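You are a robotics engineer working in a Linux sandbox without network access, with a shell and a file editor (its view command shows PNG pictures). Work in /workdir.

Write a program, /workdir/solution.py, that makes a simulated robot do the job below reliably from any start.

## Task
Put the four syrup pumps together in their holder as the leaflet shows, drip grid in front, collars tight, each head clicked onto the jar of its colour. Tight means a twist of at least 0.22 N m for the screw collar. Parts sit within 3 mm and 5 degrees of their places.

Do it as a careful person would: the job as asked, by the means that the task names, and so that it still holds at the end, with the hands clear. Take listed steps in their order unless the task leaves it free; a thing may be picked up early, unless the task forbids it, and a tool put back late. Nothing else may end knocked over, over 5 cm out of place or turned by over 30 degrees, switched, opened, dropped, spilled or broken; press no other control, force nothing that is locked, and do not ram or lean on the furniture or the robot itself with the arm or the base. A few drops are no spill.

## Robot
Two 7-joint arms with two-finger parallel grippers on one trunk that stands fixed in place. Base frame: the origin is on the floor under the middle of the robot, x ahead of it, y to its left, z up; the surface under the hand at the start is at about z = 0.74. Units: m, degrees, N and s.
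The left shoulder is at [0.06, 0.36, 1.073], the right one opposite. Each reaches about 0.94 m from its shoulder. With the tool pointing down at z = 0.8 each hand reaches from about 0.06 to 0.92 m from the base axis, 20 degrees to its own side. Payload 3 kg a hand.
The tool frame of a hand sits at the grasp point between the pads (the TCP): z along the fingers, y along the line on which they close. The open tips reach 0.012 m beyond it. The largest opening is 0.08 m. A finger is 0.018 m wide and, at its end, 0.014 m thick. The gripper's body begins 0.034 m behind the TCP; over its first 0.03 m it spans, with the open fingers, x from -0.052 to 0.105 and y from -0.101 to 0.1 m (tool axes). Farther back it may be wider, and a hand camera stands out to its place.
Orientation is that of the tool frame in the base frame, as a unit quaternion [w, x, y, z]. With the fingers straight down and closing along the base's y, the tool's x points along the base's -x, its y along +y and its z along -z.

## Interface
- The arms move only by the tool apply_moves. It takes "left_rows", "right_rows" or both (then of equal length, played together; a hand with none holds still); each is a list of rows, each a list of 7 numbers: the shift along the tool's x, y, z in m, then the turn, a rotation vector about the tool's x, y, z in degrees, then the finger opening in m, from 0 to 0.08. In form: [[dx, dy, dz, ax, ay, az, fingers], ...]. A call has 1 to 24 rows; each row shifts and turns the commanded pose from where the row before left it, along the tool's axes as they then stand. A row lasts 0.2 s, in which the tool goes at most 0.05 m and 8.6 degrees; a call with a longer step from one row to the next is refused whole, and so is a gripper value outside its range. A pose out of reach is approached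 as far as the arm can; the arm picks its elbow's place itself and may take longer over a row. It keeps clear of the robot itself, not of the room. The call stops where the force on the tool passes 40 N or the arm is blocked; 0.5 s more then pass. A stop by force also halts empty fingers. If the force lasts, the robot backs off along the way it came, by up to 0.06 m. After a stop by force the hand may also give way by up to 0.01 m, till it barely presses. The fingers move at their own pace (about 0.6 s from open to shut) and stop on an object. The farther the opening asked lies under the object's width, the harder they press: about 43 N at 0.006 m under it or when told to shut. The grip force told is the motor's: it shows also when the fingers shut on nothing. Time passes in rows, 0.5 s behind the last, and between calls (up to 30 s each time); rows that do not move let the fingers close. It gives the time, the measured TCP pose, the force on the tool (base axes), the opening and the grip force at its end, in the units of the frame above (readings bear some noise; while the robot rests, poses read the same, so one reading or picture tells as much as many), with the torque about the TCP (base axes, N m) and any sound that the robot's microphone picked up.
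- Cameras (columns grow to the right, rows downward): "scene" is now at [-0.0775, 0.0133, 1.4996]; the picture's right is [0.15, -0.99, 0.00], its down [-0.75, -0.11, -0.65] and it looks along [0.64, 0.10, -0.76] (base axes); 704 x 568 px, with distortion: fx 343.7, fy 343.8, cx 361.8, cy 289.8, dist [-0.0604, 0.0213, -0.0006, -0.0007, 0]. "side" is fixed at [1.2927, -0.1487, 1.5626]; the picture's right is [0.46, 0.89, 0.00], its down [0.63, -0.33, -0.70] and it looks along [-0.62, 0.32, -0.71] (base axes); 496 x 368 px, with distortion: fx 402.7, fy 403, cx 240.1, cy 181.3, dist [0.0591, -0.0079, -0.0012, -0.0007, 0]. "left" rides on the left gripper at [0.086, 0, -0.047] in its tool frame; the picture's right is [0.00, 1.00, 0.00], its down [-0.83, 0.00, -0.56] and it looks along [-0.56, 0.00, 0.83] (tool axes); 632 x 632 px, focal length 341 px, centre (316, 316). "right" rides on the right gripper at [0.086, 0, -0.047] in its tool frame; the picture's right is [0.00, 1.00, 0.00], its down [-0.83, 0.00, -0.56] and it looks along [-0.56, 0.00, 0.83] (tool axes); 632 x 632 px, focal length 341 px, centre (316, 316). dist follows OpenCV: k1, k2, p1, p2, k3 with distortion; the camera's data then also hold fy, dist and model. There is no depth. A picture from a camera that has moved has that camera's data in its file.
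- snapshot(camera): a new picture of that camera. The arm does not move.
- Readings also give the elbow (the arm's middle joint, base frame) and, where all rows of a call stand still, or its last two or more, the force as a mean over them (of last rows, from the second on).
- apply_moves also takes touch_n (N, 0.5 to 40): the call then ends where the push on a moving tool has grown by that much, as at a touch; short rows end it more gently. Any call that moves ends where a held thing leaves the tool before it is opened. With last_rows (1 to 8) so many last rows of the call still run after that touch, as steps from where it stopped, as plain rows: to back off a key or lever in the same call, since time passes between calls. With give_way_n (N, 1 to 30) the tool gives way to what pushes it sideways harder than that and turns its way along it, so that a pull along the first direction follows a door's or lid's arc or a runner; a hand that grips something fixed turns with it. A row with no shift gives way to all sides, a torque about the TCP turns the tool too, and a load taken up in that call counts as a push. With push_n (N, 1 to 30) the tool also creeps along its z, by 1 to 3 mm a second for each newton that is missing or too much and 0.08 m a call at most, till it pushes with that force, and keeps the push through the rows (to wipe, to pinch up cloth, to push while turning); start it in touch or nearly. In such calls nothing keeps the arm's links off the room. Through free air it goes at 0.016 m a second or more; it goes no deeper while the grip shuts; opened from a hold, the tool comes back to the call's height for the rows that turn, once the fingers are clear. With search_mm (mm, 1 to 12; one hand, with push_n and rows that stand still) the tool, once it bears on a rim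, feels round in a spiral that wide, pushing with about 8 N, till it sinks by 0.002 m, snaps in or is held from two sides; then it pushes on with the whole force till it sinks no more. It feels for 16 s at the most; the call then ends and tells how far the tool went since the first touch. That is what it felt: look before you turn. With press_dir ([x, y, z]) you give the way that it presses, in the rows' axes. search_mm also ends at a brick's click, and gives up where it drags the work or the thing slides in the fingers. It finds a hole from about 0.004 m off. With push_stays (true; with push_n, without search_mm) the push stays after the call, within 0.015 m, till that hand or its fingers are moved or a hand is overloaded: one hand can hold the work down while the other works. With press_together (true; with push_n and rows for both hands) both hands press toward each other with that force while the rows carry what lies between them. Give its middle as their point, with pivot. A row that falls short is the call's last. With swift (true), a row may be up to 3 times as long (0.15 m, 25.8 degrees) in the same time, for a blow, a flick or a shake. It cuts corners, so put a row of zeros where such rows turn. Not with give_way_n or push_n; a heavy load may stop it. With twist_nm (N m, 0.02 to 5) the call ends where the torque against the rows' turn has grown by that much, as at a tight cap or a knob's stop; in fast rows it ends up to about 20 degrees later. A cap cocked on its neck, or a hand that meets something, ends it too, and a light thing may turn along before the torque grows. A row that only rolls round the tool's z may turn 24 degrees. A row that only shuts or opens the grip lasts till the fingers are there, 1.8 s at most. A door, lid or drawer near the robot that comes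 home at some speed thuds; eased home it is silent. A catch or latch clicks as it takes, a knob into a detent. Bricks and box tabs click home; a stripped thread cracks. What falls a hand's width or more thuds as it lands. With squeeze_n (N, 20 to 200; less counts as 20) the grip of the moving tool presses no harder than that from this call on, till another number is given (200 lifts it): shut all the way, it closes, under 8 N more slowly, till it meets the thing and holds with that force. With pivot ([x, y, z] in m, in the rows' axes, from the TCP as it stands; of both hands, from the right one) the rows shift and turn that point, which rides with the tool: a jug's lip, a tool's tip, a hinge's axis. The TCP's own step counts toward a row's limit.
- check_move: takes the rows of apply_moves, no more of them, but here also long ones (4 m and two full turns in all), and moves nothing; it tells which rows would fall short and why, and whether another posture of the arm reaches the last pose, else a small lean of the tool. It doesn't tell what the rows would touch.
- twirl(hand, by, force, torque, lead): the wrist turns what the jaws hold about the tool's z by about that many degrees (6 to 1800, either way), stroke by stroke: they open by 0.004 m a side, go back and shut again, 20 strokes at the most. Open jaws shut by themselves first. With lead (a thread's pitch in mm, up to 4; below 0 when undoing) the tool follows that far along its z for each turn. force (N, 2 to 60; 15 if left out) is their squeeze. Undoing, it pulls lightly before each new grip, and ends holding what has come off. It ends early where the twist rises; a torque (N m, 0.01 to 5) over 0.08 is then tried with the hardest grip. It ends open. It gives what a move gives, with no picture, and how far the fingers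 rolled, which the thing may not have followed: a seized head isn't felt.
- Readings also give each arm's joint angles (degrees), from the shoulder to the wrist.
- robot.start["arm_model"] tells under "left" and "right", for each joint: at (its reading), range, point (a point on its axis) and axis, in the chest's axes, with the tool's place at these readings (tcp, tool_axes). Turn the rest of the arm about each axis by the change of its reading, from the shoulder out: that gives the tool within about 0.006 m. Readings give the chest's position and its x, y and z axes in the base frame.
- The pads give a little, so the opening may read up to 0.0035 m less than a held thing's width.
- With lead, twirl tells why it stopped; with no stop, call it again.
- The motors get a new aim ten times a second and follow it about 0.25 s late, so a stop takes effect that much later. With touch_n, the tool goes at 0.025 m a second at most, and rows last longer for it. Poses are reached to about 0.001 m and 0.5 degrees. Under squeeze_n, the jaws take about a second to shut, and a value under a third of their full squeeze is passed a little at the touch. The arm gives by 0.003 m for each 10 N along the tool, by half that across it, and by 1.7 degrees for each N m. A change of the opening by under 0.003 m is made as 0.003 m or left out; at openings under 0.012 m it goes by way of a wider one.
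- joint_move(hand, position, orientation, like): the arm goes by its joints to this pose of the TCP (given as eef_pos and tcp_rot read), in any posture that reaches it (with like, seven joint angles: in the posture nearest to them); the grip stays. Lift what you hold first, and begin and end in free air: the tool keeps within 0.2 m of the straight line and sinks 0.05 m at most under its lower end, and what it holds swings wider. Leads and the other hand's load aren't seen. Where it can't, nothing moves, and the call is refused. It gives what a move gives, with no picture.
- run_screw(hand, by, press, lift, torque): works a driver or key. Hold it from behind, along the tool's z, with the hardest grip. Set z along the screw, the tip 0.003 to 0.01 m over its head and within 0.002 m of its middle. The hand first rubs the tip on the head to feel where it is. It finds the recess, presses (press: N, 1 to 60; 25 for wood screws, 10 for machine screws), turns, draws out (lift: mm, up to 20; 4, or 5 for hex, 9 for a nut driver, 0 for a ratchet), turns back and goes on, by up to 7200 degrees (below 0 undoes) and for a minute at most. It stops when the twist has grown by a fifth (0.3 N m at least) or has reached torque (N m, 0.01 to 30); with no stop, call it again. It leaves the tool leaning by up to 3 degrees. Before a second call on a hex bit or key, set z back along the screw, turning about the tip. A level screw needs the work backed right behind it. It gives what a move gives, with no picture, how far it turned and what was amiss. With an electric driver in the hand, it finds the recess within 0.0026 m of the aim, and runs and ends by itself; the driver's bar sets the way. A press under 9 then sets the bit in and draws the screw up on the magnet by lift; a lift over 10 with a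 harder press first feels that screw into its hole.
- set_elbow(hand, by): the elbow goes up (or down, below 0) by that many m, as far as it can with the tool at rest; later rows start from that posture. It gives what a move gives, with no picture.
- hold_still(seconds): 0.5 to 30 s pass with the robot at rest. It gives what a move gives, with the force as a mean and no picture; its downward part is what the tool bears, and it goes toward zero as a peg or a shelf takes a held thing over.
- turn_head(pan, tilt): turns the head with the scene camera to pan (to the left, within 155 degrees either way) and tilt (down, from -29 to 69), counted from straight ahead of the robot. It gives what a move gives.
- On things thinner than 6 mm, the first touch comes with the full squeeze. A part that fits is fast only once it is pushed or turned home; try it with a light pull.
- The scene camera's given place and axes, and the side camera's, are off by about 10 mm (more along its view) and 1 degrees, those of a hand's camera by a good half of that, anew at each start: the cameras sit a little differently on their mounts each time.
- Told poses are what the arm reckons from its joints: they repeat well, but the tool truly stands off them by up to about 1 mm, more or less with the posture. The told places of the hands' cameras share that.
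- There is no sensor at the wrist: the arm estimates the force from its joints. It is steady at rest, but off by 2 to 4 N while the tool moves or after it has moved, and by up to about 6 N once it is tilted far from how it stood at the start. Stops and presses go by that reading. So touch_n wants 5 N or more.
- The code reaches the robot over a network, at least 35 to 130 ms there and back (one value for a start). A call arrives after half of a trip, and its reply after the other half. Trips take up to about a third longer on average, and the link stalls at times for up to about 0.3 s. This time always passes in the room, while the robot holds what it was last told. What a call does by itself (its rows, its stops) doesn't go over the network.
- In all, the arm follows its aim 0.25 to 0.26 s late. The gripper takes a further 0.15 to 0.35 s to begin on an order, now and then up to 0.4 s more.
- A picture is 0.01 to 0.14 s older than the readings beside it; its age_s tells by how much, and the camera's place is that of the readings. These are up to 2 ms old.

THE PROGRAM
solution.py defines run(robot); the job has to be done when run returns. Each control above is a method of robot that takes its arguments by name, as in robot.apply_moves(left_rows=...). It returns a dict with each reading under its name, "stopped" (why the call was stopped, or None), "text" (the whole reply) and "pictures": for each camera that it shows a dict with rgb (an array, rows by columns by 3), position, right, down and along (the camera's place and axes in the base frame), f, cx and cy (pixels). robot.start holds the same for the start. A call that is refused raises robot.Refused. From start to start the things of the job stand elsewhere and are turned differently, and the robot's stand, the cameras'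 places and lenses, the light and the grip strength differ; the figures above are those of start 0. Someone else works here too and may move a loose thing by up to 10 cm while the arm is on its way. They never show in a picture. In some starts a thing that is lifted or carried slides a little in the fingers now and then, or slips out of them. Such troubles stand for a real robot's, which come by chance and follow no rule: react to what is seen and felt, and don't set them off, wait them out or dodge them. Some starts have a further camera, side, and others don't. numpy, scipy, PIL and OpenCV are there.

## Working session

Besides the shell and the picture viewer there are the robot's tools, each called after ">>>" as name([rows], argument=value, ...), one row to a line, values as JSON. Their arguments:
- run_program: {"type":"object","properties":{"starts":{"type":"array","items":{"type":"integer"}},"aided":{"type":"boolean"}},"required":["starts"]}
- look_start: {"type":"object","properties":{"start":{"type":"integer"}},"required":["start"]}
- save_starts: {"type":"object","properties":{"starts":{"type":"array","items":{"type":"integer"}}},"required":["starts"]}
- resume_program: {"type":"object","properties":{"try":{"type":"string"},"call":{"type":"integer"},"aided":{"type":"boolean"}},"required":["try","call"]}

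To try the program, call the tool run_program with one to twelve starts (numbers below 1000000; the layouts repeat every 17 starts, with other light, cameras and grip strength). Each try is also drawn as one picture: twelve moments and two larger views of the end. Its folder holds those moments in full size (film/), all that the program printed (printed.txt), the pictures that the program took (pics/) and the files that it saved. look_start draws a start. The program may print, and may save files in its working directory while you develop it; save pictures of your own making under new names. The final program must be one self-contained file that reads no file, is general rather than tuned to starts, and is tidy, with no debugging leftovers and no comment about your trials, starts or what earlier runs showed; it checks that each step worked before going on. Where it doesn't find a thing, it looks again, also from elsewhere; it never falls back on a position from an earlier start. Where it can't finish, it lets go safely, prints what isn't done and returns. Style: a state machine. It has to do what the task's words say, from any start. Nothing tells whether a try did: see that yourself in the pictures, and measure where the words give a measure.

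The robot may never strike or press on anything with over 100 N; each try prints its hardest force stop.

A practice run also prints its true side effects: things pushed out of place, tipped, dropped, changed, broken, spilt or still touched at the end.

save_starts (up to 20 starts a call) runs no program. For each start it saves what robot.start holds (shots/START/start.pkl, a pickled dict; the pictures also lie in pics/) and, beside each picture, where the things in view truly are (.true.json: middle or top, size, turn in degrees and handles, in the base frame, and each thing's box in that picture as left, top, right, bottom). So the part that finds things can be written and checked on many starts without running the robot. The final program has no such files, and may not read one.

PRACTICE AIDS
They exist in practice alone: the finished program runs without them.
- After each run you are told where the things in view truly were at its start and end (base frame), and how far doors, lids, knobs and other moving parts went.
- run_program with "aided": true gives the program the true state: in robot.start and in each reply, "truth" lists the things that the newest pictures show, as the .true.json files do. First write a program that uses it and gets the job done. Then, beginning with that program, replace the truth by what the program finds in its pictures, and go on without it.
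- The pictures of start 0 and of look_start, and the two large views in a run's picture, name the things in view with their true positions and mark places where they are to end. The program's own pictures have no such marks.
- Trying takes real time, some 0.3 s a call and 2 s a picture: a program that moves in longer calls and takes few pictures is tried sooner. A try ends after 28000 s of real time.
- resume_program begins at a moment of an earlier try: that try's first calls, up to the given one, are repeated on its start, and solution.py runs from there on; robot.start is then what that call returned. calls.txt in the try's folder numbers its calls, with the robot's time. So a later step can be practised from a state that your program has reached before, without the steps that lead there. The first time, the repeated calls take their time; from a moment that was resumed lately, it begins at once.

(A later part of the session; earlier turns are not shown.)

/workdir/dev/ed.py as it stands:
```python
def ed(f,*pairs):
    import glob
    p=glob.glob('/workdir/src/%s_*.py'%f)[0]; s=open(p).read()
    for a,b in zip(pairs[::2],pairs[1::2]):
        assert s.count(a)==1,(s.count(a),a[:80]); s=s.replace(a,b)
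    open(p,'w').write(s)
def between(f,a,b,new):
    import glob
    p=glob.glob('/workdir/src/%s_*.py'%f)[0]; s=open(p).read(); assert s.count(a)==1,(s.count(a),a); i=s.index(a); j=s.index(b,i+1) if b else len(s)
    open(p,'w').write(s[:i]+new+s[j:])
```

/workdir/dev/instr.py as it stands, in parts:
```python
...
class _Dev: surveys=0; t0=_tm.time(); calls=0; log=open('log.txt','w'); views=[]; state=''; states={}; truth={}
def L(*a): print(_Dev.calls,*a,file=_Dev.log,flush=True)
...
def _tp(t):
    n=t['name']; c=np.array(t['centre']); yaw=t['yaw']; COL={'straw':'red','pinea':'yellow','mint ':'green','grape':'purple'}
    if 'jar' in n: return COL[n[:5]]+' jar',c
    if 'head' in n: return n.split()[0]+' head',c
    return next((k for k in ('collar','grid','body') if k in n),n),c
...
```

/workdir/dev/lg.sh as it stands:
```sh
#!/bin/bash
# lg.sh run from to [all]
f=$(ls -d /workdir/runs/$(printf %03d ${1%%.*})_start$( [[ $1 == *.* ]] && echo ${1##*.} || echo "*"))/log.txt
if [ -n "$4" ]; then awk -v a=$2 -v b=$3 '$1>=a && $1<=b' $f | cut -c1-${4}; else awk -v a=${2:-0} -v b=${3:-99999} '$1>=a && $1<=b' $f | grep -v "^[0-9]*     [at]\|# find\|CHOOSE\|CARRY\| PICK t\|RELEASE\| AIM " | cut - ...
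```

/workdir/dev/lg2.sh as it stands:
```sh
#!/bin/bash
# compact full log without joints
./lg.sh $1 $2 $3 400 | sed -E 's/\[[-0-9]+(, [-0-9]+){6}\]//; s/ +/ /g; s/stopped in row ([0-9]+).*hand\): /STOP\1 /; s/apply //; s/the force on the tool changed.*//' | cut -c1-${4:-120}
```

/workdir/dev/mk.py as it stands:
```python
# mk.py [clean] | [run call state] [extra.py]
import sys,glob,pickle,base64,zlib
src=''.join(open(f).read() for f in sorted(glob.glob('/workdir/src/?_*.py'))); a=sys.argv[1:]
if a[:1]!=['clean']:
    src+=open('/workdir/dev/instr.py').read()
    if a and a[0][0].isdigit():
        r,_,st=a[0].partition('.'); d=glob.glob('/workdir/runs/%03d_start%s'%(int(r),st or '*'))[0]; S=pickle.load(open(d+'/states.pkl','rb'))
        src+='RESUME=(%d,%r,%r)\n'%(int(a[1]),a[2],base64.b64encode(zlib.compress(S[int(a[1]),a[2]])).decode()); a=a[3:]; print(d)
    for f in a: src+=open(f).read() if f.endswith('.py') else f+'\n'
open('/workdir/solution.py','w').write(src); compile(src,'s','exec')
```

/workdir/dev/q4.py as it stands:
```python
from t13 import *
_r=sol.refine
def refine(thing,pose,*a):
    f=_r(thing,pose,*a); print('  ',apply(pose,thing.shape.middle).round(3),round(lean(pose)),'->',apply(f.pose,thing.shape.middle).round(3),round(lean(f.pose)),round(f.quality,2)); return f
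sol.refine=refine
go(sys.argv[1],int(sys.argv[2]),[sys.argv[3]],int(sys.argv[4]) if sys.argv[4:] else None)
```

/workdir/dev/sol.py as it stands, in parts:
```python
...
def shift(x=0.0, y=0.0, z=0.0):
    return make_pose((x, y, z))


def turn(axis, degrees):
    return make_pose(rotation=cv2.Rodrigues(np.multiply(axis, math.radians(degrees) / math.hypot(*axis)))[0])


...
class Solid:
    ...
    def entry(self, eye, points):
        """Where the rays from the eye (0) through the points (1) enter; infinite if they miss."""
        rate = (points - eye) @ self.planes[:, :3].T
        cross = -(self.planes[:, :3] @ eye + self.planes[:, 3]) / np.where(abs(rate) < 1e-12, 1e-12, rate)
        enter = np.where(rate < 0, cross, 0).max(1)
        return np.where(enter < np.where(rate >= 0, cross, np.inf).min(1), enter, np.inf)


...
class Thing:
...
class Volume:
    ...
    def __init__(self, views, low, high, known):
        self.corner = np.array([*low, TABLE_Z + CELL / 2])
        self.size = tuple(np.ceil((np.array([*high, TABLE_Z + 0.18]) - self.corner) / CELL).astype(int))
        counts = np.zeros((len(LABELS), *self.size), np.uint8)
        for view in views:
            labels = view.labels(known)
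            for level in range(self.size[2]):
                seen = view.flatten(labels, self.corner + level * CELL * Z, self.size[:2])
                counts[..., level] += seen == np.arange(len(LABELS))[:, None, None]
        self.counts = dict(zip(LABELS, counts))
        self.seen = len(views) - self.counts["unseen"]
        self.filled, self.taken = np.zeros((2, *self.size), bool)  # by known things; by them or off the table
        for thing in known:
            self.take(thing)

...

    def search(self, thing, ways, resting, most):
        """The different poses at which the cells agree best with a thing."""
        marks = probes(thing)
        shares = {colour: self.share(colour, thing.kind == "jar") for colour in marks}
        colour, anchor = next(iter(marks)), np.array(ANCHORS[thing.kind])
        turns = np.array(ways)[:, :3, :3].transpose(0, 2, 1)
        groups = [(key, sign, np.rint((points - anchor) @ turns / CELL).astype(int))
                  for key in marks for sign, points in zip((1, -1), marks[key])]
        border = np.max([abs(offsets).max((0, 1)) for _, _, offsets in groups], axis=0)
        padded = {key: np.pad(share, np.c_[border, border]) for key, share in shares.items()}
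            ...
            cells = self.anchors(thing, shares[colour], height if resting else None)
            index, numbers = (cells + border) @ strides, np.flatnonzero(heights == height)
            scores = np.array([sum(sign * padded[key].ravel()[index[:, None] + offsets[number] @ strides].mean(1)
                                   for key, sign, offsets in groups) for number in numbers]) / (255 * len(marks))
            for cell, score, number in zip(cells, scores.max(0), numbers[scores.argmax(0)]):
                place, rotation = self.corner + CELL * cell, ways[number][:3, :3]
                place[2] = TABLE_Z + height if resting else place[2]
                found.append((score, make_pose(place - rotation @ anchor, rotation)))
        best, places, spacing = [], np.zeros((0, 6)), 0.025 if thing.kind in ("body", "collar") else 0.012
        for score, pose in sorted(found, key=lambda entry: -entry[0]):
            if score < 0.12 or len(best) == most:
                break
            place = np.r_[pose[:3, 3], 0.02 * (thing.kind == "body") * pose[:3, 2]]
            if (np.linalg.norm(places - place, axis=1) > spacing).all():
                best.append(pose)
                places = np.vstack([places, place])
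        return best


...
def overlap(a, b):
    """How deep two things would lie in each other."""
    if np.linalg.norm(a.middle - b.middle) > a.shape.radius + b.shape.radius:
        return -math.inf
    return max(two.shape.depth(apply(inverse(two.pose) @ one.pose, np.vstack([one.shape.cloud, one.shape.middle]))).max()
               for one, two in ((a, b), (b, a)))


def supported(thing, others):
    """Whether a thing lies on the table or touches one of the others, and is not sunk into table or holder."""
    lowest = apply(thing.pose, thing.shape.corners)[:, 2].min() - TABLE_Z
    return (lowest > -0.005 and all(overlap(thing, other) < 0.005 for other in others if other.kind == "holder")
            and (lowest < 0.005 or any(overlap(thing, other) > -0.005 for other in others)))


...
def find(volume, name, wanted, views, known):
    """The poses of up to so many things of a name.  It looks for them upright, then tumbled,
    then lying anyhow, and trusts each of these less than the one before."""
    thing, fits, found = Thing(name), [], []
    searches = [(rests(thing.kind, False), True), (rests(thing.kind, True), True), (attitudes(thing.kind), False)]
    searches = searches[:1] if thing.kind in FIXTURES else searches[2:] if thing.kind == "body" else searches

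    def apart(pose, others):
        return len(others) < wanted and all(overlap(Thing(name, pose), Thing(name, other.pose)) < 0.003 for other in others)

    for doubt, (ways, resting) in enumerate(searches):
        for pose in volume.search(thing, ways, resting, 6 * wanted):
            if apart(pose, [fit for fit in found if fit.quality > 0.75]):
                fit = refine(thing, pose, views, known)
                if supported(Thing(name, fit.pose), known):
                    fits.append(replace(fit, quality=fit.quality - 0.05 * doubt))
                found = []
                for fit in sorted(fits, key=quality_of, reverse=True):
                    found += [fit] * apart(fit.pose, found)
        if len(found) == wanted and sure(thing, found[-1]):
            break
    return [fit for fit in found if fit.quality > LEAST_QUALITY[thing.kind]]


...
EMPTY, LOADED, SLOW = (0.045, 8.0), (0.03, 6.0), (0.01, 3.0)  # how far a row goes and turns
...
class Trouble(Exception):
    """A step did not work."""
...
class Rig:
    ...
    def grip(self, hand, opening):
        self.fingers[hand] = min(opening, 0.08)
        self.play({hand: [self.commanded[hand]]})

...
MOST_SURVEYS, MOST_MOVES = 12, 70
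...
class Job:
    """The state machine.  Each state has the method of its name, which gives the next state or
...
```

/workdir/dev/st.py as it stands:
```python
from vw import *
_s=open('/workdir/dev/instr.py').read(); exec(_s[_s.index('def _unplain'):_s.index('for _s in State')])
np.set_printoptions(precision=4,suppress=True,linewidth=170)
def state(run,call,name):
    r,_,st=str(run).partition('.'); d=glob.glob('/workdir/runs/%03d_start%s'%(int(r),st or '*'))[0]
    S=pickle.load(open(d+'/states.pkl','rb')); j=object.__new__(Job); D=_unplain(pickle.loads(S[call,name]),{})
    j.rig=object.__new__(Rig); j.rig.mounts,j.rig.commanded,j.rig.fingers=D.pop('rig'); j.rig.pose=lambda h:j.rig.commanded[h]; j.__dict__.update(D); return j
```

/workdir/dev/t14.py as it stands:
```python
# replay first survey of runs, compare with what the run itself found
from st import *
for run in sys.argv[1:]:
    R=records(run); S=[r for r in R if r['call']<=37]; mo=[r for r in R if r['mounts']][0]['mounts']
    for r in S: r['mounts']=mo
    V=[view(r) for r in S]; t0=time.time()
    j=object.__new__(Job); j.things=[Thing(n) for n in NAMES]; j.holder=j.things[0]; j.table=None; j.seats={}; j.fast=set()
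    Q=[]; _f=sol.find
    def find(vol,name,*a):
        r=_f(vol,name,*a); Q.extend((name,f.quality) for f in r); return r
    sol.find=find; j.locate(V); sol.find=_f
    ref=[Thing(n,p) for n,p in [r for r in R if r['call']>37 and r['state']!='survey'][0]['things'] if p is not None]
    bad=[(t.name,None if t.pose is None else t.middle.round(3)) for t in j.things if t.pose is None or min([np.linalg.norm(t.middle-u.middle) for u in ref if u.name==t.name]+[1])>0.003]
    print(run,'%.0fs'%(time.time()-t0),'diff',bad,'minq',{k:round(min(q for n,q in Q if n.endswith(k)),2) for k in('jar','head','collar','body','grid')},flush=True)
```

View /tmp/a.png

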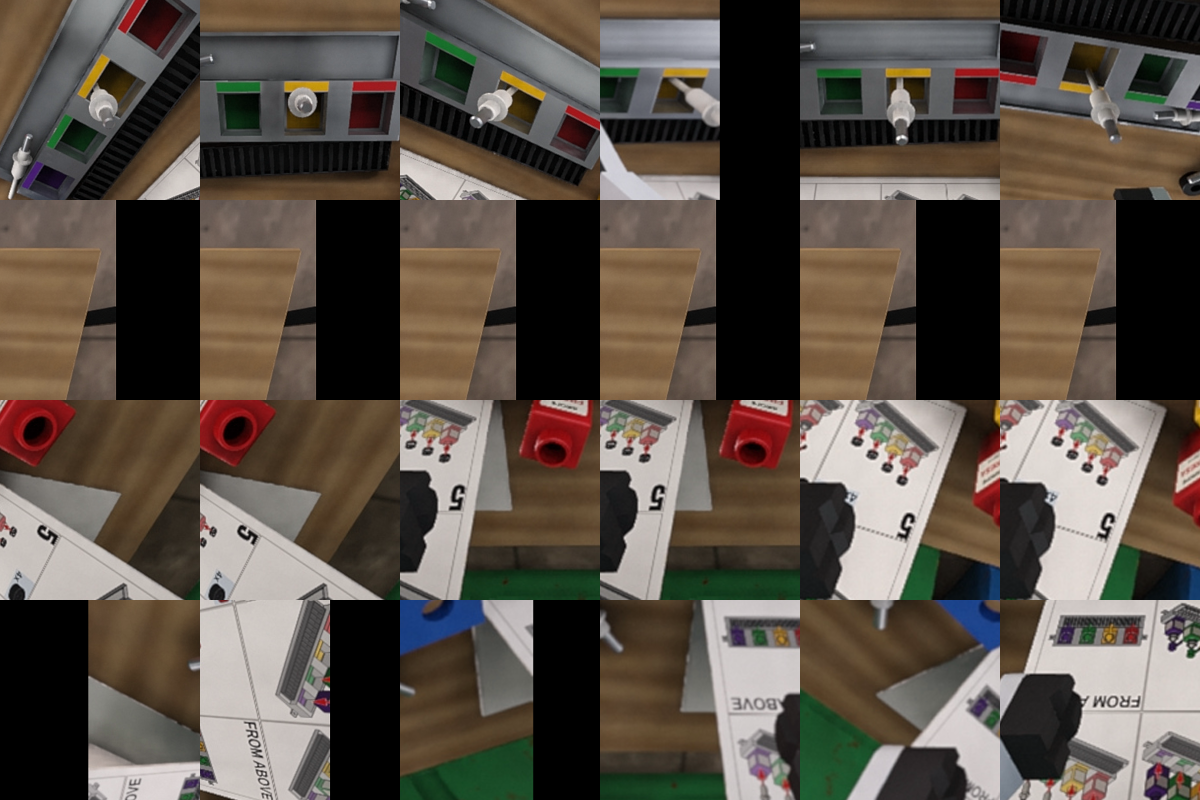

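```bash
cd /workdir/dev; cat > /tmp/e.py <<'EOF'
import sys; sys.path.insert(0,'/workdir/dev')
from ed import *
ed('d','''        best, places, spacing = [], np.zeros((0, 6)), 0.025 if thing.kind in ("body", "collar") else 0.012
        for score, pose in sorted(found, key=lambda entry: -entry[0]):
            if score < 0.12 or len(best) == most:
                break
            place = np.r_[pose[:3, 3], 0.02 * (thing.kind == "body") * pose[:3, 2]]
            if (np.linalg.norm(places - place, axis=1) > spacing).all():
                best.append(pose)
                places = np.vstack([places, place])
        return best
''','''        places, spacing = np.zeros((0, 6)), 0.025 if thing.kind in ("body", "collar") else 0.012
        for score, pose in sorted(found, key=lambda entry: -entry[0]):
            place = np.r_[pose[:3, 3], 0.02 * (thing.kind == "body") * pose[:3, 2]]
            if score > 0.12 and (np.linalg.norm(places - place, axis=1) > spacing).all():
                places = np.vstack([places, place])
                yield pose
''','''    def search(self, thing, ways, resting, most):
        """The different poses at which the cells agree best with a thing."""''','''    def search(self, thing, ways, resting):
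        """The different poses at which the cells agree with a thing, the best first."""''',
'''        self.filled, self.taken = np.zeros((2, *self.size), bool)  # by known things; by them or off the table
''','''        self.filled = np.zeros(self.size, bool)  # by known things
        self.taken = self.seen < 2  # where not to look: in known things, off the table and out of sight
''','''    def apart(pose, others):
        return len(others) < wanted and all(overlap(Thing(name, pose), Thing(name, other.pose)) < 0.003 for other in others)

    for doubt, (ways, resting) in enumerate(searches):
        for pose in volume.search(thing, ways, resting, 6 * wanted):
            if apart(pose, [fit for fit in found if fit.quality > 0.75]):
                fit = refine(thing, pose, views, known)
                if supported(Thing(name, fit.pose), known):
                    fits.append(replace(fit, quality=fit.quality - 0.05 * doubt))
                found = []
                for fit in sorted(fits, key=quality_of, reverse=True):
                    found += [fit] * apart(fit.pose, found)
''','''    def apart(pose, others):
        return all(overlap(Thing(name, pose), Thing(name, other.pose)) < 0.003 for other in others)

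    for doubt, (ways, resting) in enumerate(searches):
        guesses = (pose for pose in volume.search(thing, ways, resting) if apart(pose, good))
        for pose in itertools.islice(guesses, 6 * wanted):
            fit = refine(thing, pose, views, known)
            if supported(Thing(name, fit.pose), known):
                fits.append(replace(fit, quality=fit.quality * min(1, fit.count / 150) - 0.05 * doubt))
            found = []
            for fit in sorted(fits, key=quality_of, reverse=True):
                found += [fit] * (len(found) < wanted and apart(fit.pose, found))
            good = [fit for fit in found if fit.quality > 0.75]
            if len(good) == wanted:
                break
''','''    thing, fits, found = Thing(name), [], []
''','''    thing, fits, found, good = Thing(name), [], [], []
''')
EOF
python /tmp/e.py; python mk.py | tail -1;  python q4.py 33.43 37 body 2>&1 | head -40 | cut -c1-200; sed -i 's/Q.extend((name,f.quality) for f in r)/Q.extend((name,f.quality) for f in r); C.extend((f.count,name) for f in r)/; s/Q=\[\];/Q=[]; C=[];/; s/,flush=True)/,min(C),flush=True)/' t14.py
```

```text
   [ 0.492 -0.082  0.755] 96 -> [ 0.504 -0.098  0.753] 82 0.9
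   [ 0.878 -0.159  0.76 ] 104 -> [ 0.857 -0.179  0.753] 83 0.85
   [ 0.969 -0.061  0.766] 120 -> [ 1.007 -0.035  0.734] 57 0.47
   [ 0.999 -0.054  0.751] 64 -> [ 0.941 -0.071  0.779] 124 0.19
   [0.594 0.004 0.758] 88 -> [0.597 0.005 0.758] 87 0.79
   [0.989 0.366 0.765] 48 -> [0.973 0.365 0.786] 44 0.45
   [0.983 0.369 0.776] 136 -> [1.027 0.343 0.714] 44 0.7
   [0.629 0.189 0.842] 168 -> [0.632 0.183 0.813] 0 0.84
33.43 37 body q0.90 lean 82 [ 0.504 -0.098  0.753] | true  0 [-504.   98. -753.] 13s
33.43 37 body q0.85 lean 83 [ 0.857 -0.179  0.753] | true  0 [-857.  179. -753.] 13s
33.43 37 body q0.84 lean 0 [0.632 0.183 0.813] | true  0 [-632. -183. -813.] 13s
33.43 37 body q0.79 lean 87 [0.597 0.005 0.758] | true  0 [-597.   -5. -758.] 13s
```

```bash
cd /workdir/dev; (timeout 400 python t14.py 33.34 33.35 33.36 33.37 33.38 33.39 33.40 33.41 > /tmp/r1.txt 2>&1; timeout 150 python t13.py 32.20,222,yellow_jar 32.32,341,green_jar 32.18,681,collar >> /tmp/r1.txt 2>&1 ) & timeout 550 python t14.py 33.42 33.43 28.8 28.9 28.12 28.13 28.14 28.15 32.32 > /tmp/r2.txt 2>&1; wait; cut -c1-220 /tmp/r1.txt /tmp/r2.txt
```

```text
33.34 38s diff [('green jar', array([0.899, 0.531, 0.792]))] minq {'jar': 0.62, 'head': 0.85, 'collar': 0.94, 'body': 0.78, 'grid': 0.75} (643, 'yellow head')
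33.35 51s diff [] minq {'jar': 0.61, 'head': 0.92, 'collar': 0.79, 'body': 0.79, 'grid': 0.77} (794, 'yellow head')
33.36 45s diff [] minq {'jar': 0.54, 'head': 0.84, 'collar': 0.93, 'body': 0.78, 'grid': 0.8} (793, 'purple head')
33.37 46s diff [] minq {'jar': 0.64, 'head': 0.82, 'collar': 0.85, 'body': 0.76, 'grid': 0.74} (895, 'yellow head')
33.38 34s diff [] minq {'jar': 0.7, 'head': 0.87, 'collar': 0.87, 'body': 0.8, 'grid': 0.77} (943, 'collar')
33.39 44s diff [] minq {'jar': 0.55, 'head': 0.77, 'collar': 0.88, 'body': 0.81, 'grid': 0.82} (468, 'purple head')
33.40 45s diff [] minq {'jar': 0.54, 'head': 0.83, 'collar': 0.92, 'body': 0.76, 'grid': 0.9} (740, 'yellow head')
33.41 28s diff [] minq {'jar': 0.69, 'head': 0.87, 'collar': 0.91, 'body': 0.84, 'grid': 0.82} (822, 'yellow head')
32.20 222 yellow jar q0.74 lean 90 [0.646 0.058 0.8  ] | true pineapple syru 90 [0. 1. 0.] 19s
32.32 341 green jar q0.66 lean 44 [ 0.705 -0.029  0.8  ] | true mint syrup jar 44 [1. 0. 1.] 52s
32.18 681 collar q0.92 lean 180 [ 0.609 -0.242  0.749] | true screw collar 180 [-1.  0. -0.] 1s
32.18 681 collar q0.89 lean 0 [ 0.681 -0.436  0.75 ] | true screw collar 0 [-0. -0. -1.] 1s
32.18 681 collar q0.89 lean 0 [ 0.604 -0.369  0.75 ] | true screw collar 0 [-1. -1. -1.] 1s
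32.18 681 collar q0.83 lean 0 [ 0.64  -0.456  0.75 ] | true screw collar 0 [ 0. -0. -1.] 1s
33.42 87s diff [] minq {'jar': 0.62, 'head': 0.81, 'collar': 0.89, 'body': 0.7, 'grid': 0.85} (860, 'leaflet')
33.43 46s diff [] minq {'jar': 0.51, 'head': 0.8, 'collar': 0.77, 'body': 0.79, 'grid': 0.75} (733, 'yellow head')
28.8 90s diff [] minq {'jar': 0.66, 'head': 0.85, 'collar': 0.82, 'body': 0.72, 'grid': 0.88} (786, 'leaflet')
28.9 40s diff [] minq {'jar': 0.49, 'head': 0.85, 'collar': 0.8, 'body': 0.78, 'grid': 0.73} (545, 'yellow head')
28.12 41s diff [] minq {'jar': 0.62, 'head': 0.83, 'collar': 0.9, 'body': 0.77, 'grid': 0.8} (670, 'yellow head')
28.13 31s diff [] minq {'jar': 0.7, 'head': 0.86, 'collar': 0.91, 'body': 0.79, 'grid': 0.81} (929, 'yellow head')
28.14 82s diff [] minq {'jar': 0.75, 'head': 0.78, 'collar': 0.88, 'body': 0.75, 'grid': 0.77} (861, 'leaflet')
28.15 27s diff [] minq {'jar': 0.63, 'head': 0.89, 'collar': 0.85, 'body': 0.83, 'grid': 0.78} (871, 'yellow head')
32.32 28s diff [] minq {'jar': 0.6, 'head': 0.89, 'collar': 0.88, 'body': 0.9, 'grid': 0.79} (918, 'collar')
```

```bash
cd /workdir; cat src/f_rig.py; cd dev;  ./lg2.sh 33.34 680 745 170 | head -70
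```

```text
# ---------------------------------------------------------------- the robot

MOST_ROWS = 24
EMPTY, LOADED, SLOW = (0.045, 8.0), (0.03, 6.0), (0.01, 3.0)  # how far a row goes and turns
GIVE = 0.00025  # how far the arm yields to a newton
OVERHEAD_Z = 1.10
SURVEY = ((0.46, 0.48, 1.08, 0, -15), (0.46, 0.17, 1.08, 0, -15), (0.68, 0.15, 1.08, 0, -10), (0.68, 0.48, 1.08, 0, -10),
          (0.74, 0.40, 1.08, -80, 0), (0.76, 0.33, 1.08, -170, 0), (0.72, 0.17, 1.06, -120, -5), (0.58, 0.17, 1.06, -60, 0),
          (0.55, 0.30, 1.08, 30, 0))  # the left hand's place, yaw and pitch; the right hand mirrors them
PARK = (0.58, 0.56, 1.13, 0, 0)


class Trouble(Exception):
    """A step did not work."""


def mirrored(hand, x, y, z, yaw, pitch):
    side = 1 if hand == "left" else -1
    return downward((x, side * y, z), side * yaw, pitch)


def paced(poses, step, degrees):
    """Runs of row poses along a way.  Each fits into one call and begins and ends gently."""
    marks = np.cumsum([0] + [max(distance(a, b) / step, angle(a, b) / degrees, 1e-6) for a, b in itertools.pairwise(poses)])
    runs = math.ceil(marks[-1] / (MOST_ROWS - 2))
    rows = np.arange(math.ceil(marks[-1] / runs + 1.5))
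    speeds = np.minimum(1, np.minimum((rows + 1) / 2, (len(rows) - rows) / 3))
    for run in range(runs):
        places = np.interp((run + np.cumsum(speeds) / speeds.sum()) * marks[-1] / runs, marks, range(len(poses)))
        firsts = np.minimum(places.astype(int), len(poses) - 2)
        yield [blend(poses[first], poses[first + 1], [place - first])[0] for place, first in zip(places, firsts)]


class Rig:
    """The two hands and their cameras.  Rows are steps from the commanded pose, so that is kept."""

    def __init__(self, robot):
        self.robot, self.readings, self.mounts = robot, robot.start, {}
        self.commanded = {hand: self.pose(hand) for hand in HANDS}
        self.fingers = {hand: self.opening(hand) for hand in HANDS}

    def pose(self, hand):
        rotation = Rotation.from_quat(np.roll(self.readings[f"{hand}_tcp_rot"], -1))
        return make_pose(self.readings[f"{hand}_eef_pos"], rotation.as_matrix())

    def opening(self, hand):
        return float(np.clip(self.readings[f"{hand}_opening"], 0, 0.08))

    def told(self, words):
        return words in self.readings["text"]

    def call(self, control, **arguments):
        try:
            self.readings = getattr(self.robot, control)(**arguments)
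        except self.robot.Refused as refusal:
            raise Trouble(f"{control} was refused: {refusal}") from refusal

    def sync(self, hand):
        self.commanded[hand] = self.pose(hand)

    def play(self, runs, **options):
        """One call that leads each hand through its poses.  Tells whether a touch ended it."""
        rows, count = {}, max(map(len, runs.values()))
        for hand, poses in runs.items():
            poses = [self.commanded[hand], *poses, *[poses[-1]] * (count - len(poses))]
            steps = [inverse(a) @ b for a, b in itertools.pairwise(poses)]
            rows[f"{hand}_rows"] = [[*step[:3, 3].tolist(), *Rotation.from_matrix(step[:3, :3]).as_rotvec(True).tolist(),
                                     float(self.fingers[hand])] for step in steps]
        self.call("apply_moves", **rows, **options)
        stopped = self.readings["stopped"]
        for hand, poses in runs.items():
            self.commanded[hand] = self.pose(hand) if stopped else poses[-1]
        if stopped and not ("touch_n" in options and ("the force on the tool" in stopped or "blocked" in stopped)):
            raise Trouble(f"the hand was stopped: {stopped}")
        return bool(stopped)

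    def follow(self, hand, poses, pace):
        """Leads a hand along a way through free air."""
        for way in (poses, poses[-1:]):
            if not alike(self.commanded[hand], self.pose(hand), 0.0015, 0.7):
                self.sync(hand)
            for run in paced([self.commanded[hand], *way], *pace):
                self.play({hand: run})
            if alike(self.pose(hand), poses[-1], 0.005, 3):
                return
            if not alike(self.pose(hand), poses[-1], 0.02, 8):
                break
        if not alike(self.pose(hand), poses[-1], 0.008, 4):
            raise Trouble(f"the {hand} hand fell short")

    def push(self, hand, poses, step, **options):
        """Leads a hand through poses in short rows.  Tells whether a touch ended that."""
        rows = []
        for a, b in itertools.pairwise([self.commanded[hand], *poses]):
            count = math.ceil(max(distance(a, b) / step, angle(a, b) / 2, 1))
            rows += list(blend(a, b, np.arange(1, count + 1) / count))
        return any(self.play({hand: rows[first:first + MOST_ROWS]}, **options) for first in range(0, len(rows), MOST_ROWS))

    def grip(self, hand, opening):
        self.fingers[hand] = min(opening, 0.08)
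        self.play({hand: [self.commanded[hand]]})

    def press(self, hand, force):
        """Presses straight down, then takes the load off the arm.  Tells whether something clicked."""
        down = (-self.pose(hand)[2, :3]).tolist()
        self.call("apply_moves", **{f"{hand}_rows": [[0] * 6 + [float(self.fingers[hand])]] * 10}, push_n=force, press_dir=down)
        clicked = self.told("snap")
        self.sync(hand)
        self.play({hand: [shift(z=GIVE * max(0, self.readings[f"{hand}_force"][2])) @ self.commanded[hand]] * 2})
        self.sync(hand)
        return clicked or self.told("snap")

    def joints(self, hand):
        return np.radians(self.readings[f"{hand}_joint angles"])

    def raise_elbow(self, hand, by):
        self.call("set_elbow", hand=hand, by=float(by))
        self.sync(hand)

    def take_posture(self, hand, joints):
        """Brings an arm into another posture for the same pose of its hand."""
        with contextlib.suppress(Trouble):
            self.call("joint_move", hand=hand, position=self.readings[f"{hand}_eef_pos"],
                      orientation=self.readings[f"{hand}_tcp_rot"], like=np.degrees(joints).tolist())
        self.sync(hand)

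    def twirl(self, hand, degrees, lead, torque):
        """Turns a collar.  Tells how far the fingers rolled and whether the torque was reached."""
        self.call("twirl", hand=hand, by=degrees, force=15, torque=torque, lead=lead)
        self.sync(hand)
        self.fingers[hand] = self.opening(hand)
        return abs(self.readings["fingers rolled"]), self.told("rose to the torque")

    def look(self, *hands):
        self.call("hold_still", seconds=0.5)
        return [View(self.robot.snapshot(camera=hand)["pictures"][hand], hand, self.pose(hand), self.opening(hand), self.mounts)
                for hand in hands]

    def move_both(self, goals):
        ways = [list(paced([self.commanded[hand], goals[hand]], *EMPTY)) for hand in HANDS]
        for runs in itertools.zip_longest(*ways):
            self.play({hand: run for hand, run in zip(HANDS, runs) if run})

    def survey(self, offset):
        """Views of the whole table from overhead; the offset moves them back and outward."""
        self.fingers, views = dict.fromkeys(HANDS, 0.08), []
        self.move_both({hand: shift(z=max(0, OVERHEAD_Z - self.pose(hand)[2, 3])) @ self.pose(hand) for hand in HANDS})
        for x, y, *rest in SURVEY:
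            for hand in HANDS:
                self.sync(hand)
            self.move_both({hand: mirrored(hand, x - offset, y + offset, *rest) for hand in HANDS})
            views += self.look(*HANDS)
        return views
681 # sight collar q0.89 n153 [-0.4 -1.6 0. ] [0. 0. 0.] 
682 l 24 T8 [0.6778, -0.2512, 0.7971] [2.0, -0.2, -0.5] 0.0578 
684 # sight collar q0.80 n143 [ 0.8 -0.5 0. ] [0. 0. 0.] 
685 l 8 T8 [0.678, -0.2523, 0.7666] [2.4, -1.1, -0.5] 0.0578 
686 l 1 [0.6781, -0.2524, 0.7669] [2.7, -0.5, -0.1] 0.0423 
687 l 5 [0.6778, -0.2527, 0.7959] [2.3, -1.3, -2.1] 0.0423 
689 # check_load collar q0.69 n86 [ 0.1 -0.1 0.3] [-0. 0. -0.] 
689 # check_load collar q0.96 n89 [ 2.3 -1.4 -1.9] [ 2.2 4. -0. ] 
689 CARRY t1430 left collar
690 l 7 [0.6776, -0.2529, 0.9463] [1.3, -1.4, -2.0] 0.0423 
691 l 19 [0.7577, 0.2387, 0.945] [2.7, -1.1, 0.1] 0.0423 
692 set_e l 0 [0.758, 0.2382, 0.9454] [1.5, -2.4, -2.0] 0.0423 
693 l 2 [0.7589, 0.2402, 0.937] [2.0, -0.5, -0.8] 0.0421 
693 AIM t1438 left collar
694 l 2 [0.759, 0.2401, 0.9372] [1.9, -0.6, -0.9] 0.0421 
696 # check_load collar q0.94 n90 [-0. 0. -0.3] [ 0.5 -0.2 -0. ] 
696 # check_load collar q0.93 n90 [-0.2 -0.3 -0.4] [ 0.5 -0.2 -0. ] 
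696 # aim body q0.94 n82 [-0.9 0.5 0. ] [0. 0. 0.] 
696 FIT t1440 left collar
697 l 19 T6 [0.7579, 0.2395, 0.8842] [2.2, -1.6, 0.6] 0.0421 
698 l 14 T7 [0.7577, 0.2402, 0.8772] [2.4, -2.6, -0.4] 0.0421 STOP10 
699 l 8 [0.7574, 0.2405, 0.9371] [3.6, -0.8, -2.6] 0.0421 
699 AIM t1450 left collar
700 l 2 [0.7573, 0.2405, 0.9371] [3.5, -0.8, -2.6] 0.0421 
702 # check_load collar q0.96 n90 [-0.1 -0.1 -0.1] [ 0.2 -0. -0. ] 
702 # check_load collar q0.96 n90 [-0.4 -0.7 -0.2] [ 0. 0. -0.] 
702 # aim body q0.93 n81 [-0.3 0.5 0. ] [0. 0. 0.] 
702 FIT t1452 left collar
703 l 19 T6 [0.7584, 0.2398, 0.8848] [3.9, -2.3, -0.8] 0.0421 
704 l 14 T7 [0.7579, 0.2404, 0.8772] [2.9, -1.2, -0.7] 0.0421 STOP9 
705 l 8 [0.7588, 0.2406, 0.9376] [3.3, -0.3, -2.8] 0.0421 
705 AIM t1461 left collar
706 l 2 [0.7586, 0.2405, 0.9374] [3.2, -0.3, -2.6] 0.0421 
708 # check_load collar q0.91 n90 [-0.1 -0.1 -0.3] [ 0. 0.1 -0. ] 
708 # check_load collar q0.91 n90 [-0.2 -0.3 -0.3] [-0.1 0.1 -0. ] 
708 # aim body q0.94 n81 [0.1 0.6 0. ] [0. 0. 0.] 
708 FIT t1463 left collar
709 l 19 T6 [0.7587, 0.238, 0.8848] [2.4, -2.9, 0.1] 0.0421 
710 l 14 T7 [0.759, 0.2391, 0.8769] [2.6, 0.0, -0.5] 0.0421 STOP11 
711 l 8 [0.7589, 0.2404, 0.9383] [2.1, -0.6, -0.3] 0.0421 
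711 AIM t1472 left collar
712 l 2 [0.7588, 0.2413, 0.938] [2.6, -0.8, -1.4] 0.0421 
714 # check_load collar q0.90 n90 [-0.1 -0.1 0.1] [-0. 0.1 -0. ] 
714 # check_load collar q0.92 n91 [-0.3 -0.5 0. ] [-0.1 0.1 -0. ] 
714 # aim body q0.94 n81 [-0.1 0.6 0. ] [0. 0. 0.] 
714 FIT t1474 left collar
715 l 19 T6 [0.7598, 0.2414, 0.9033] [3.7, -1.5, -0.2] 0.0421 STOP15 
716 l 5 [0.7595, 0.2411, 0.9382] [2.8, -0.2, -0.4] 0.0421 
716 AIM t1479 left collar
717 l 2 [0.7586, 0.2405, 0.9383] [2.8, 0.0, -1.9] 0.0421 
719 # check_load collar q0.89 n92 [ 0. 0.1 -0.7] [ 0.6 -0.3 0. ] 
719 # check_load collar q0.90 n92 [-0.1 -0.2 -0.9] [ 0.7 -0.4 0. ] 
719 # aim body q0.94 n81 [0.3 0.5 0. ] [0. 0. 0.] 
719 FIT t1481 left collar
720 l 19 T6 [0.7585, 0.2397, 0.8847] [1.8, -1.8, -0.6] 0.0421 
721 l 13 T7 [0.7577, 0.24, 0.8767] [3.3, -2.8, 0.8] 0.0421 STOP11 
722 l 8 [0.7579, 0.2407, 0.9387] [2.6, 0.5, -2.0] 0.0421 
722 AIM t1490 left collar
723 l 2 [0.7589, 0.2408, 0.9385] [0.8, -1.0, -2.0] 0.0421 
725 # check_load collar q0.84 n93 [-0. 0.1 -0.1] [ 0.2 -0.1 -0. ] 
725 # check_load collar q0.85 n93 [-0.1 -0.1 -0.1] [ 0.2 -0.1 -0. ] 
725 # aim body q0.94 n81 [-0.3 0.8 0. ] [0. 0. 0.] 
725 FIT t1492 left collar
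726 l 19 T6 [0.76, 0.241, 0.9031] [2.2, -0.4, -0.6] 0.0421 STOP15 
727 l 6 [0.7598, 0.2404, 0.9387] [1.9, -1.0, -2.3] 0.0421 
727 AIM t1498 left collar
728 l 2 [0.7588, 0.2404, 0.9388] [1.5, 0.8, -0.8] 0.0421 
730 # check_load collar q0.86 n94 [-0.1 -0. -0.2] [ 0.4 -0.2 -0. ] 
730 # check_load collar q0.85 n94 [-0.3 -0.6 -0.3] [ 0.4 -0.2 0. ] 
730 # aim body q0.92 n81 [-0.2 0.8 0. ] [0. 0. 0.] 
```

```bash
cd /workdir/dev; ./lg2.sh 33.34 731 850 150 | grep -v "check_load\| l [0-9]* \[" | head -50; cd ../runs; for d in 033_start*; do echo $d $(grep -c "FIT.*collar" $d/log.txt) $(grep -c "FIT.*body" $d/log.txt) $(grep -c "FIT.*head" $d/log.txt) $(grep -c "FIT.*jar" $d/log.txt); done
```

```text
731 l 19 T6 [0.7589, 0.2424, 0.9027] [3.2, 0.2, -0.4] 0.0421 STOP15 
732 AIM t1505 left collar
735 # aim body q0.93 n81 [-0.3 0.5 0. ] [0. 0. 0.] 
738 # aim body q0.93 n79 [-0. 0.7 0. ] [0. 0. 0.] 
738 FIT t1510 left collar
739 l 19 T6 [0.7553, 0.2342, 0.8971] [2.9, 0.2, -0.4] 0.0421 STOP15 
740 !!! TROUBLE the collar does not go home
740 RECOVER t1516 left collar
743 l 15 T6 [0.5393, 0.2395, 0.766] [2.7, -0.6, -0.7] 0.0421 STOP15 
745 SURVEY t1528
783 # sits grid q0.72 n997 [0.1 0. 0. ] [0. 0. 0.] 
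783 # sits collar q0.80 n1300 [ 0.3 0.5 -0.1] [0.1 0.8 0.4] 
783 # sits collar q0.85 n1138 [-0.2 0.1 -0.2] [ 0.5 -0.2 -0.1] 
783 # sits body q0.96 n725 [ 1. 1.5 -0.7] [ 0.2 -0.5 0.1] 
783 # sits collar q0.83 n1158 [ 0.2 0.5 -0. ] [0.5 0. 0. ] 
783 # find collar [(0.94, 0.542, 0.241, 0.74, 0)]
783 CHOOSE t1567
783 plan PICK left collar [0.542 0.241 0.764] lean0 c0.1 [ 0. 0. 24.] skew0 red c0.8 cpu1
783 PICK t1567 left collar
784 r 8 [0.5788, -0.5599, 1.1286] [0.8, -2.4, 1.0] 0.0797 
790 # sight collar q0.94 n154 [ 0.4 -0.1 0. ] [0. 0. 0.] 
791 l 24 T8 [0.5436, 0.2419, 0.7938] [2.2, -2.5, -0.5] 0.058 
793 # sight collar q0.92 n155 [-0.4 -0. 0. ] [0. 0. 0.] 
794 l 8 T8 [0.5423, 0.2411, 0.7636] [0.5, 0.2, 1.1] 0.058 
798 CARRY t1599 left collar
801 AIM t1605 left collar
804 # aim body q0.90 n50 [-0.1 -0.4 0. ] [0. 0. 0.] 
804 FIT t1607 left collar
805 l 20 T6 [0.7576, 0.2365, 0.8783] [0.5, -1.7, -0.4] 0.0423 
806 l 13 T7 [0.7586, 0.2361, 0.8657] [1.1, -1.9, -0.2] 0.0421 STOP13 
806 RELEASE t1615 left collar
810 # sits collar q0.64 n128 [-0.8 -1.6 0.5] [-0.2 -0.1 0.2] 
810 CHOOSE t1619
810 plan TIGHTEN left collar [0.757 0.237 0.865] lean0 c0.6 cpu0
810 TIGHTEN t1619 left collar
812 l 18 T8 [0.7574, 0.2373, 0.8645] [1.0, -0.9, -0.4] 0.0581 
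818 # sits collar q0.69 n125 [-2.1 -2.6 0.3] [-0. -0.2 -0.2] 
818 CHOOSE t1707
818 plan PICK left red head [0.656 0.423 0.757] lean0 c0.0 [ 0. 0. 17.] skew0 red c0.1 cpu1
818 PICK t1707 left red head
821 # sight red head q1.00 n125 [ 0.3 -1.3 -0. ] [0. 0. 0.1] 
822 l 24 T8 [0.6557, 0.4224, 0.794] [2.3, -2.3, 0.3] 0.0463 
823 l 2 T8 [0.6558, 0.4225, 0.7862] [3.2, -1.2, 0.3] 0.0463 
825 # sight red head q0.98 n121 [ 0.6 -0.1 -0. ] [0. 0. 0.] 
825 # watch green head q0.27 n119 [ 0. 0. -0.] [0. 0. 0.] 
826 l 8 T8 [0.657, 0.4212, 0.7571] [0.6, -1.3, -0.6] 0.0463 
830 CARRY t1727 left red head
832 AIM t1731 left red head
835 # aim collar q0.58 n77 [ 0.3 -0.6 0. ] [0. 0. 0.] 
835 FIT t1733 left red head
033_start34 18 8 4 4
033_start35 8 7 5 6
033_start36 4 6 4 4
033_start37 10 7 4 5
033_start38 7 5 4 4
033_start39 7 8 4 4
033_start40 0 4 0 0
033_start41 7 5 5 4
033_start42 5 9 4 4
033_start43 4 8 4 4
```

```bash
cd /workdir/dev; cat vw.py | head -30; python vw.py 33.34 689 696 730 c
```

```text
from off import *
def records(run):
    r,_,st=str(run).partition('.'); f=open(glob.glob('/workdir/runs/%03d_start%s'%(int(r),st or '*'))[0]+'/views.pkl','rb'); out=[]
    while True:
        try: out.append(pickle.load(f))
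        except EOFError: return out
def view(r):
    p=dict(r['pic']); p['rgb']=cv2.imdecode(p['rgb'],1); return View(p,r['hand'],r['tool'],r['opening'],r['mounts'])
def things(r):
    K=[Thing(n,p) for n,p in r['things']]; t=K[r['thing']] if r['thing'] is not None else None
    if t is not None and r['grasp'] is not None and r['opening']<0.06 and r['state'] in('aim','pick','carry') and r['tool'][2,3]>0 and held(r,t): t.pose=r['tool']@inverse(r['grasp'])
    return [k for k in K if k.pose is not None],t
def held(r,t): return r['state']=='aim' or r['opening']<{'body':0.0235,'jar':0.058,'collar':0.046,'head':0.034,'grid':0.052}[t.kind] and (t.kind!='body' or abs(r['opening']-0.0254)>0.002 and abs(r['opening']-0.017)>0.002)
if __name__=='__main__':
    R={r['call']:r for r in records(sys.argv[1])}; ims=[]; crop='c' in sys.argv; raw='r' in sys.argv
    for c in [int(a) for a in sys.argv[2:] if a.isdigit()]:
        r=R[c]; v=view(r); K,t=things(r)
        im=overlay(v,[] if raw else K,2,(t.middle,200)) if crop else cv2.resize(overlay(v,[] if raw else K),(480,480),interpolation=cv2.INTER_AREA)
        im=np.ascontiguousarray(im); cv2.putText(im,str(c),(4,18),0,.6,(255,255,0),2); ims.append(im)
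    sheet(ims,3)
```

View /tmp/a.png

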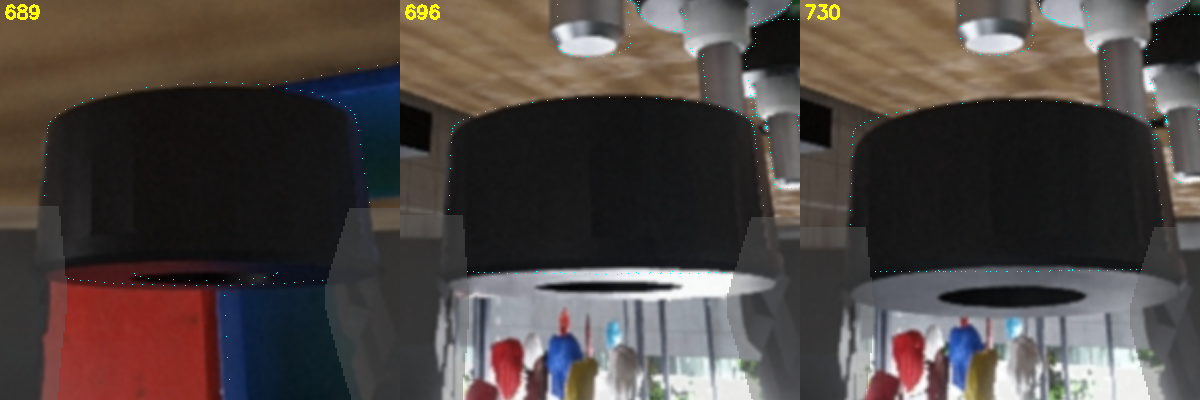

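```bash
cd /workdir/dev; cat > xd.py <<'EOF'
MAXS=16; MAXT=6000; MOST_SURVEYS=16
DROPS=dict(collar=2,head=2)
def HOOK(j):
    left=dict(DROPS); done=set(); R=np.random.default_rng(int(abs(j.rig.readings['right_eef_pos'][1])*1e4))
    def follow(hand,legs,pace):
        t=j.move.thing if j.move else None
        if pace is LOADED and _Dev.state=='carry' and j.placing.seat and left.get(t.kind,0)>0 and id(t) not in done:
            left[t.kind]-=1; done.add(id(t)); n=R.integers(1,max(2,int(len(legs[1])*0.7)))
            Job.follow(j,hand,[legs[0],legs[1][:n+1]],pace)
            if t.kind in('collar','head','jar'):
                p=j.rig.pose(hand); j.rig.follow(hand,[shift(z=0.02)@p@turn(Y,R.uniform(-1,0.3)*35)],LOADED)
            j.rig.grip(hand,j.move.grasp.width+0.016); j.rig.grip(hand,0); L('DROPPED',t.name,j.rig.pose(hand)[:3,3])
            raise Trouble('dropped on purpose')
        Job.follow(j,hand,legs,pace)
    j.follow=follow
    def log_truth(name):
        f=getattr(Job,name)
        def g():
            r=f(j); T=[(n,c,t.get('tilt')) for t in (_Dev.truth or []) for n,c in [_tp(t)]]
            L('  @',[(n,c.round(3).tolist(),tl) for n,c,tl in T if tl and tl>10 and n!='body']); return r
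        setattr(j,name,g)
    log_truth('survey')
EOF
python mk.py xd.py; python smoke.py 2>&1 | tail -5; cat smoke.py | head -30
```

```text
smoke ok
37   plan PICK right body [ 0.838 -0.002  0.778] lean22 c2.1 [ 6. -0. -6.] skew0 None c2.6 cpu2

# runs solution.py against a perfect fake robot that replays the survey pictures of ds/s0; close views fail, so it only checks for crashes early on
import sys,os,pickle,numpy as np,tempfile
sys.path.insert(0,'/workdir/dev'); from data import views as raw
from scipy.spatial.transform import Rotation as Ro
class Done(BaseException): pass
class Fake:
    class Refused(Exception): pass
    def __init__(s):
        s.start=pickle.load(open('/workdir/shots/0/start.pkl','rb')); s.r={k:v for k,v in s.start.items() if k!='pictures'}; s.r.update(stopped=None,text=''); s.n=0
        s.P={h:[p for p in raw('/workdir/ds/s0.pkl') if p['hand']==h] for h in('left','right')}; s.k={'left':0,'right':0}
    def tick(s):
        s.n+=1
        if s.n>int(sys.argv[1]) if len(sys.argv)>1 else s.n>45: raise Done()
        return dict(s.r)
    def apply_moves(s,**k):
        for h in('left','right'):
            for row in k.get(h+'_rows',[]):
                R=Ro.from_quat(np.roll(s.r[h+'_tcp_rot'],-1)); s.r[h+'_eef_pos']=(np.array(s.r[h+'_eef_pos'])+R.apply(row[:3])).tolist()
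                s.r[h+'_tcp_rot']=np.roll((R*Ro.from_rotvec(row[3:6],degrees=True)).as_quat(),1).tolist(); s.r[h+'_opening']=row[6]
        return s.tick()
    def snapshot(s,camera):
        p=s.P[camera][s.k[camera]%len(s.P[camera])]; s.k[camera]+=1; r=s.tick(); r['pictures']={camera:p}; return r
    def __getattr__(s,n): return lambda **k: s.tick()
os.chdir(tempfile.mkdtemp()); G={'__name__':'sol'}; import types; m=types.ModuleType('sol'); sys.modules['sol']=m
exec(compile(open('/workdir/solution.py').read(),'solution.py','exec'),m.__dict__)
try: m.run(Fake())
except Done: print('smoke ok')
if os.path.exists('log.txt'): print(*[l[:110] for l in open('log.txt') if 'plan' in l or 'TROUBLE' in l][:3],sep='')
```

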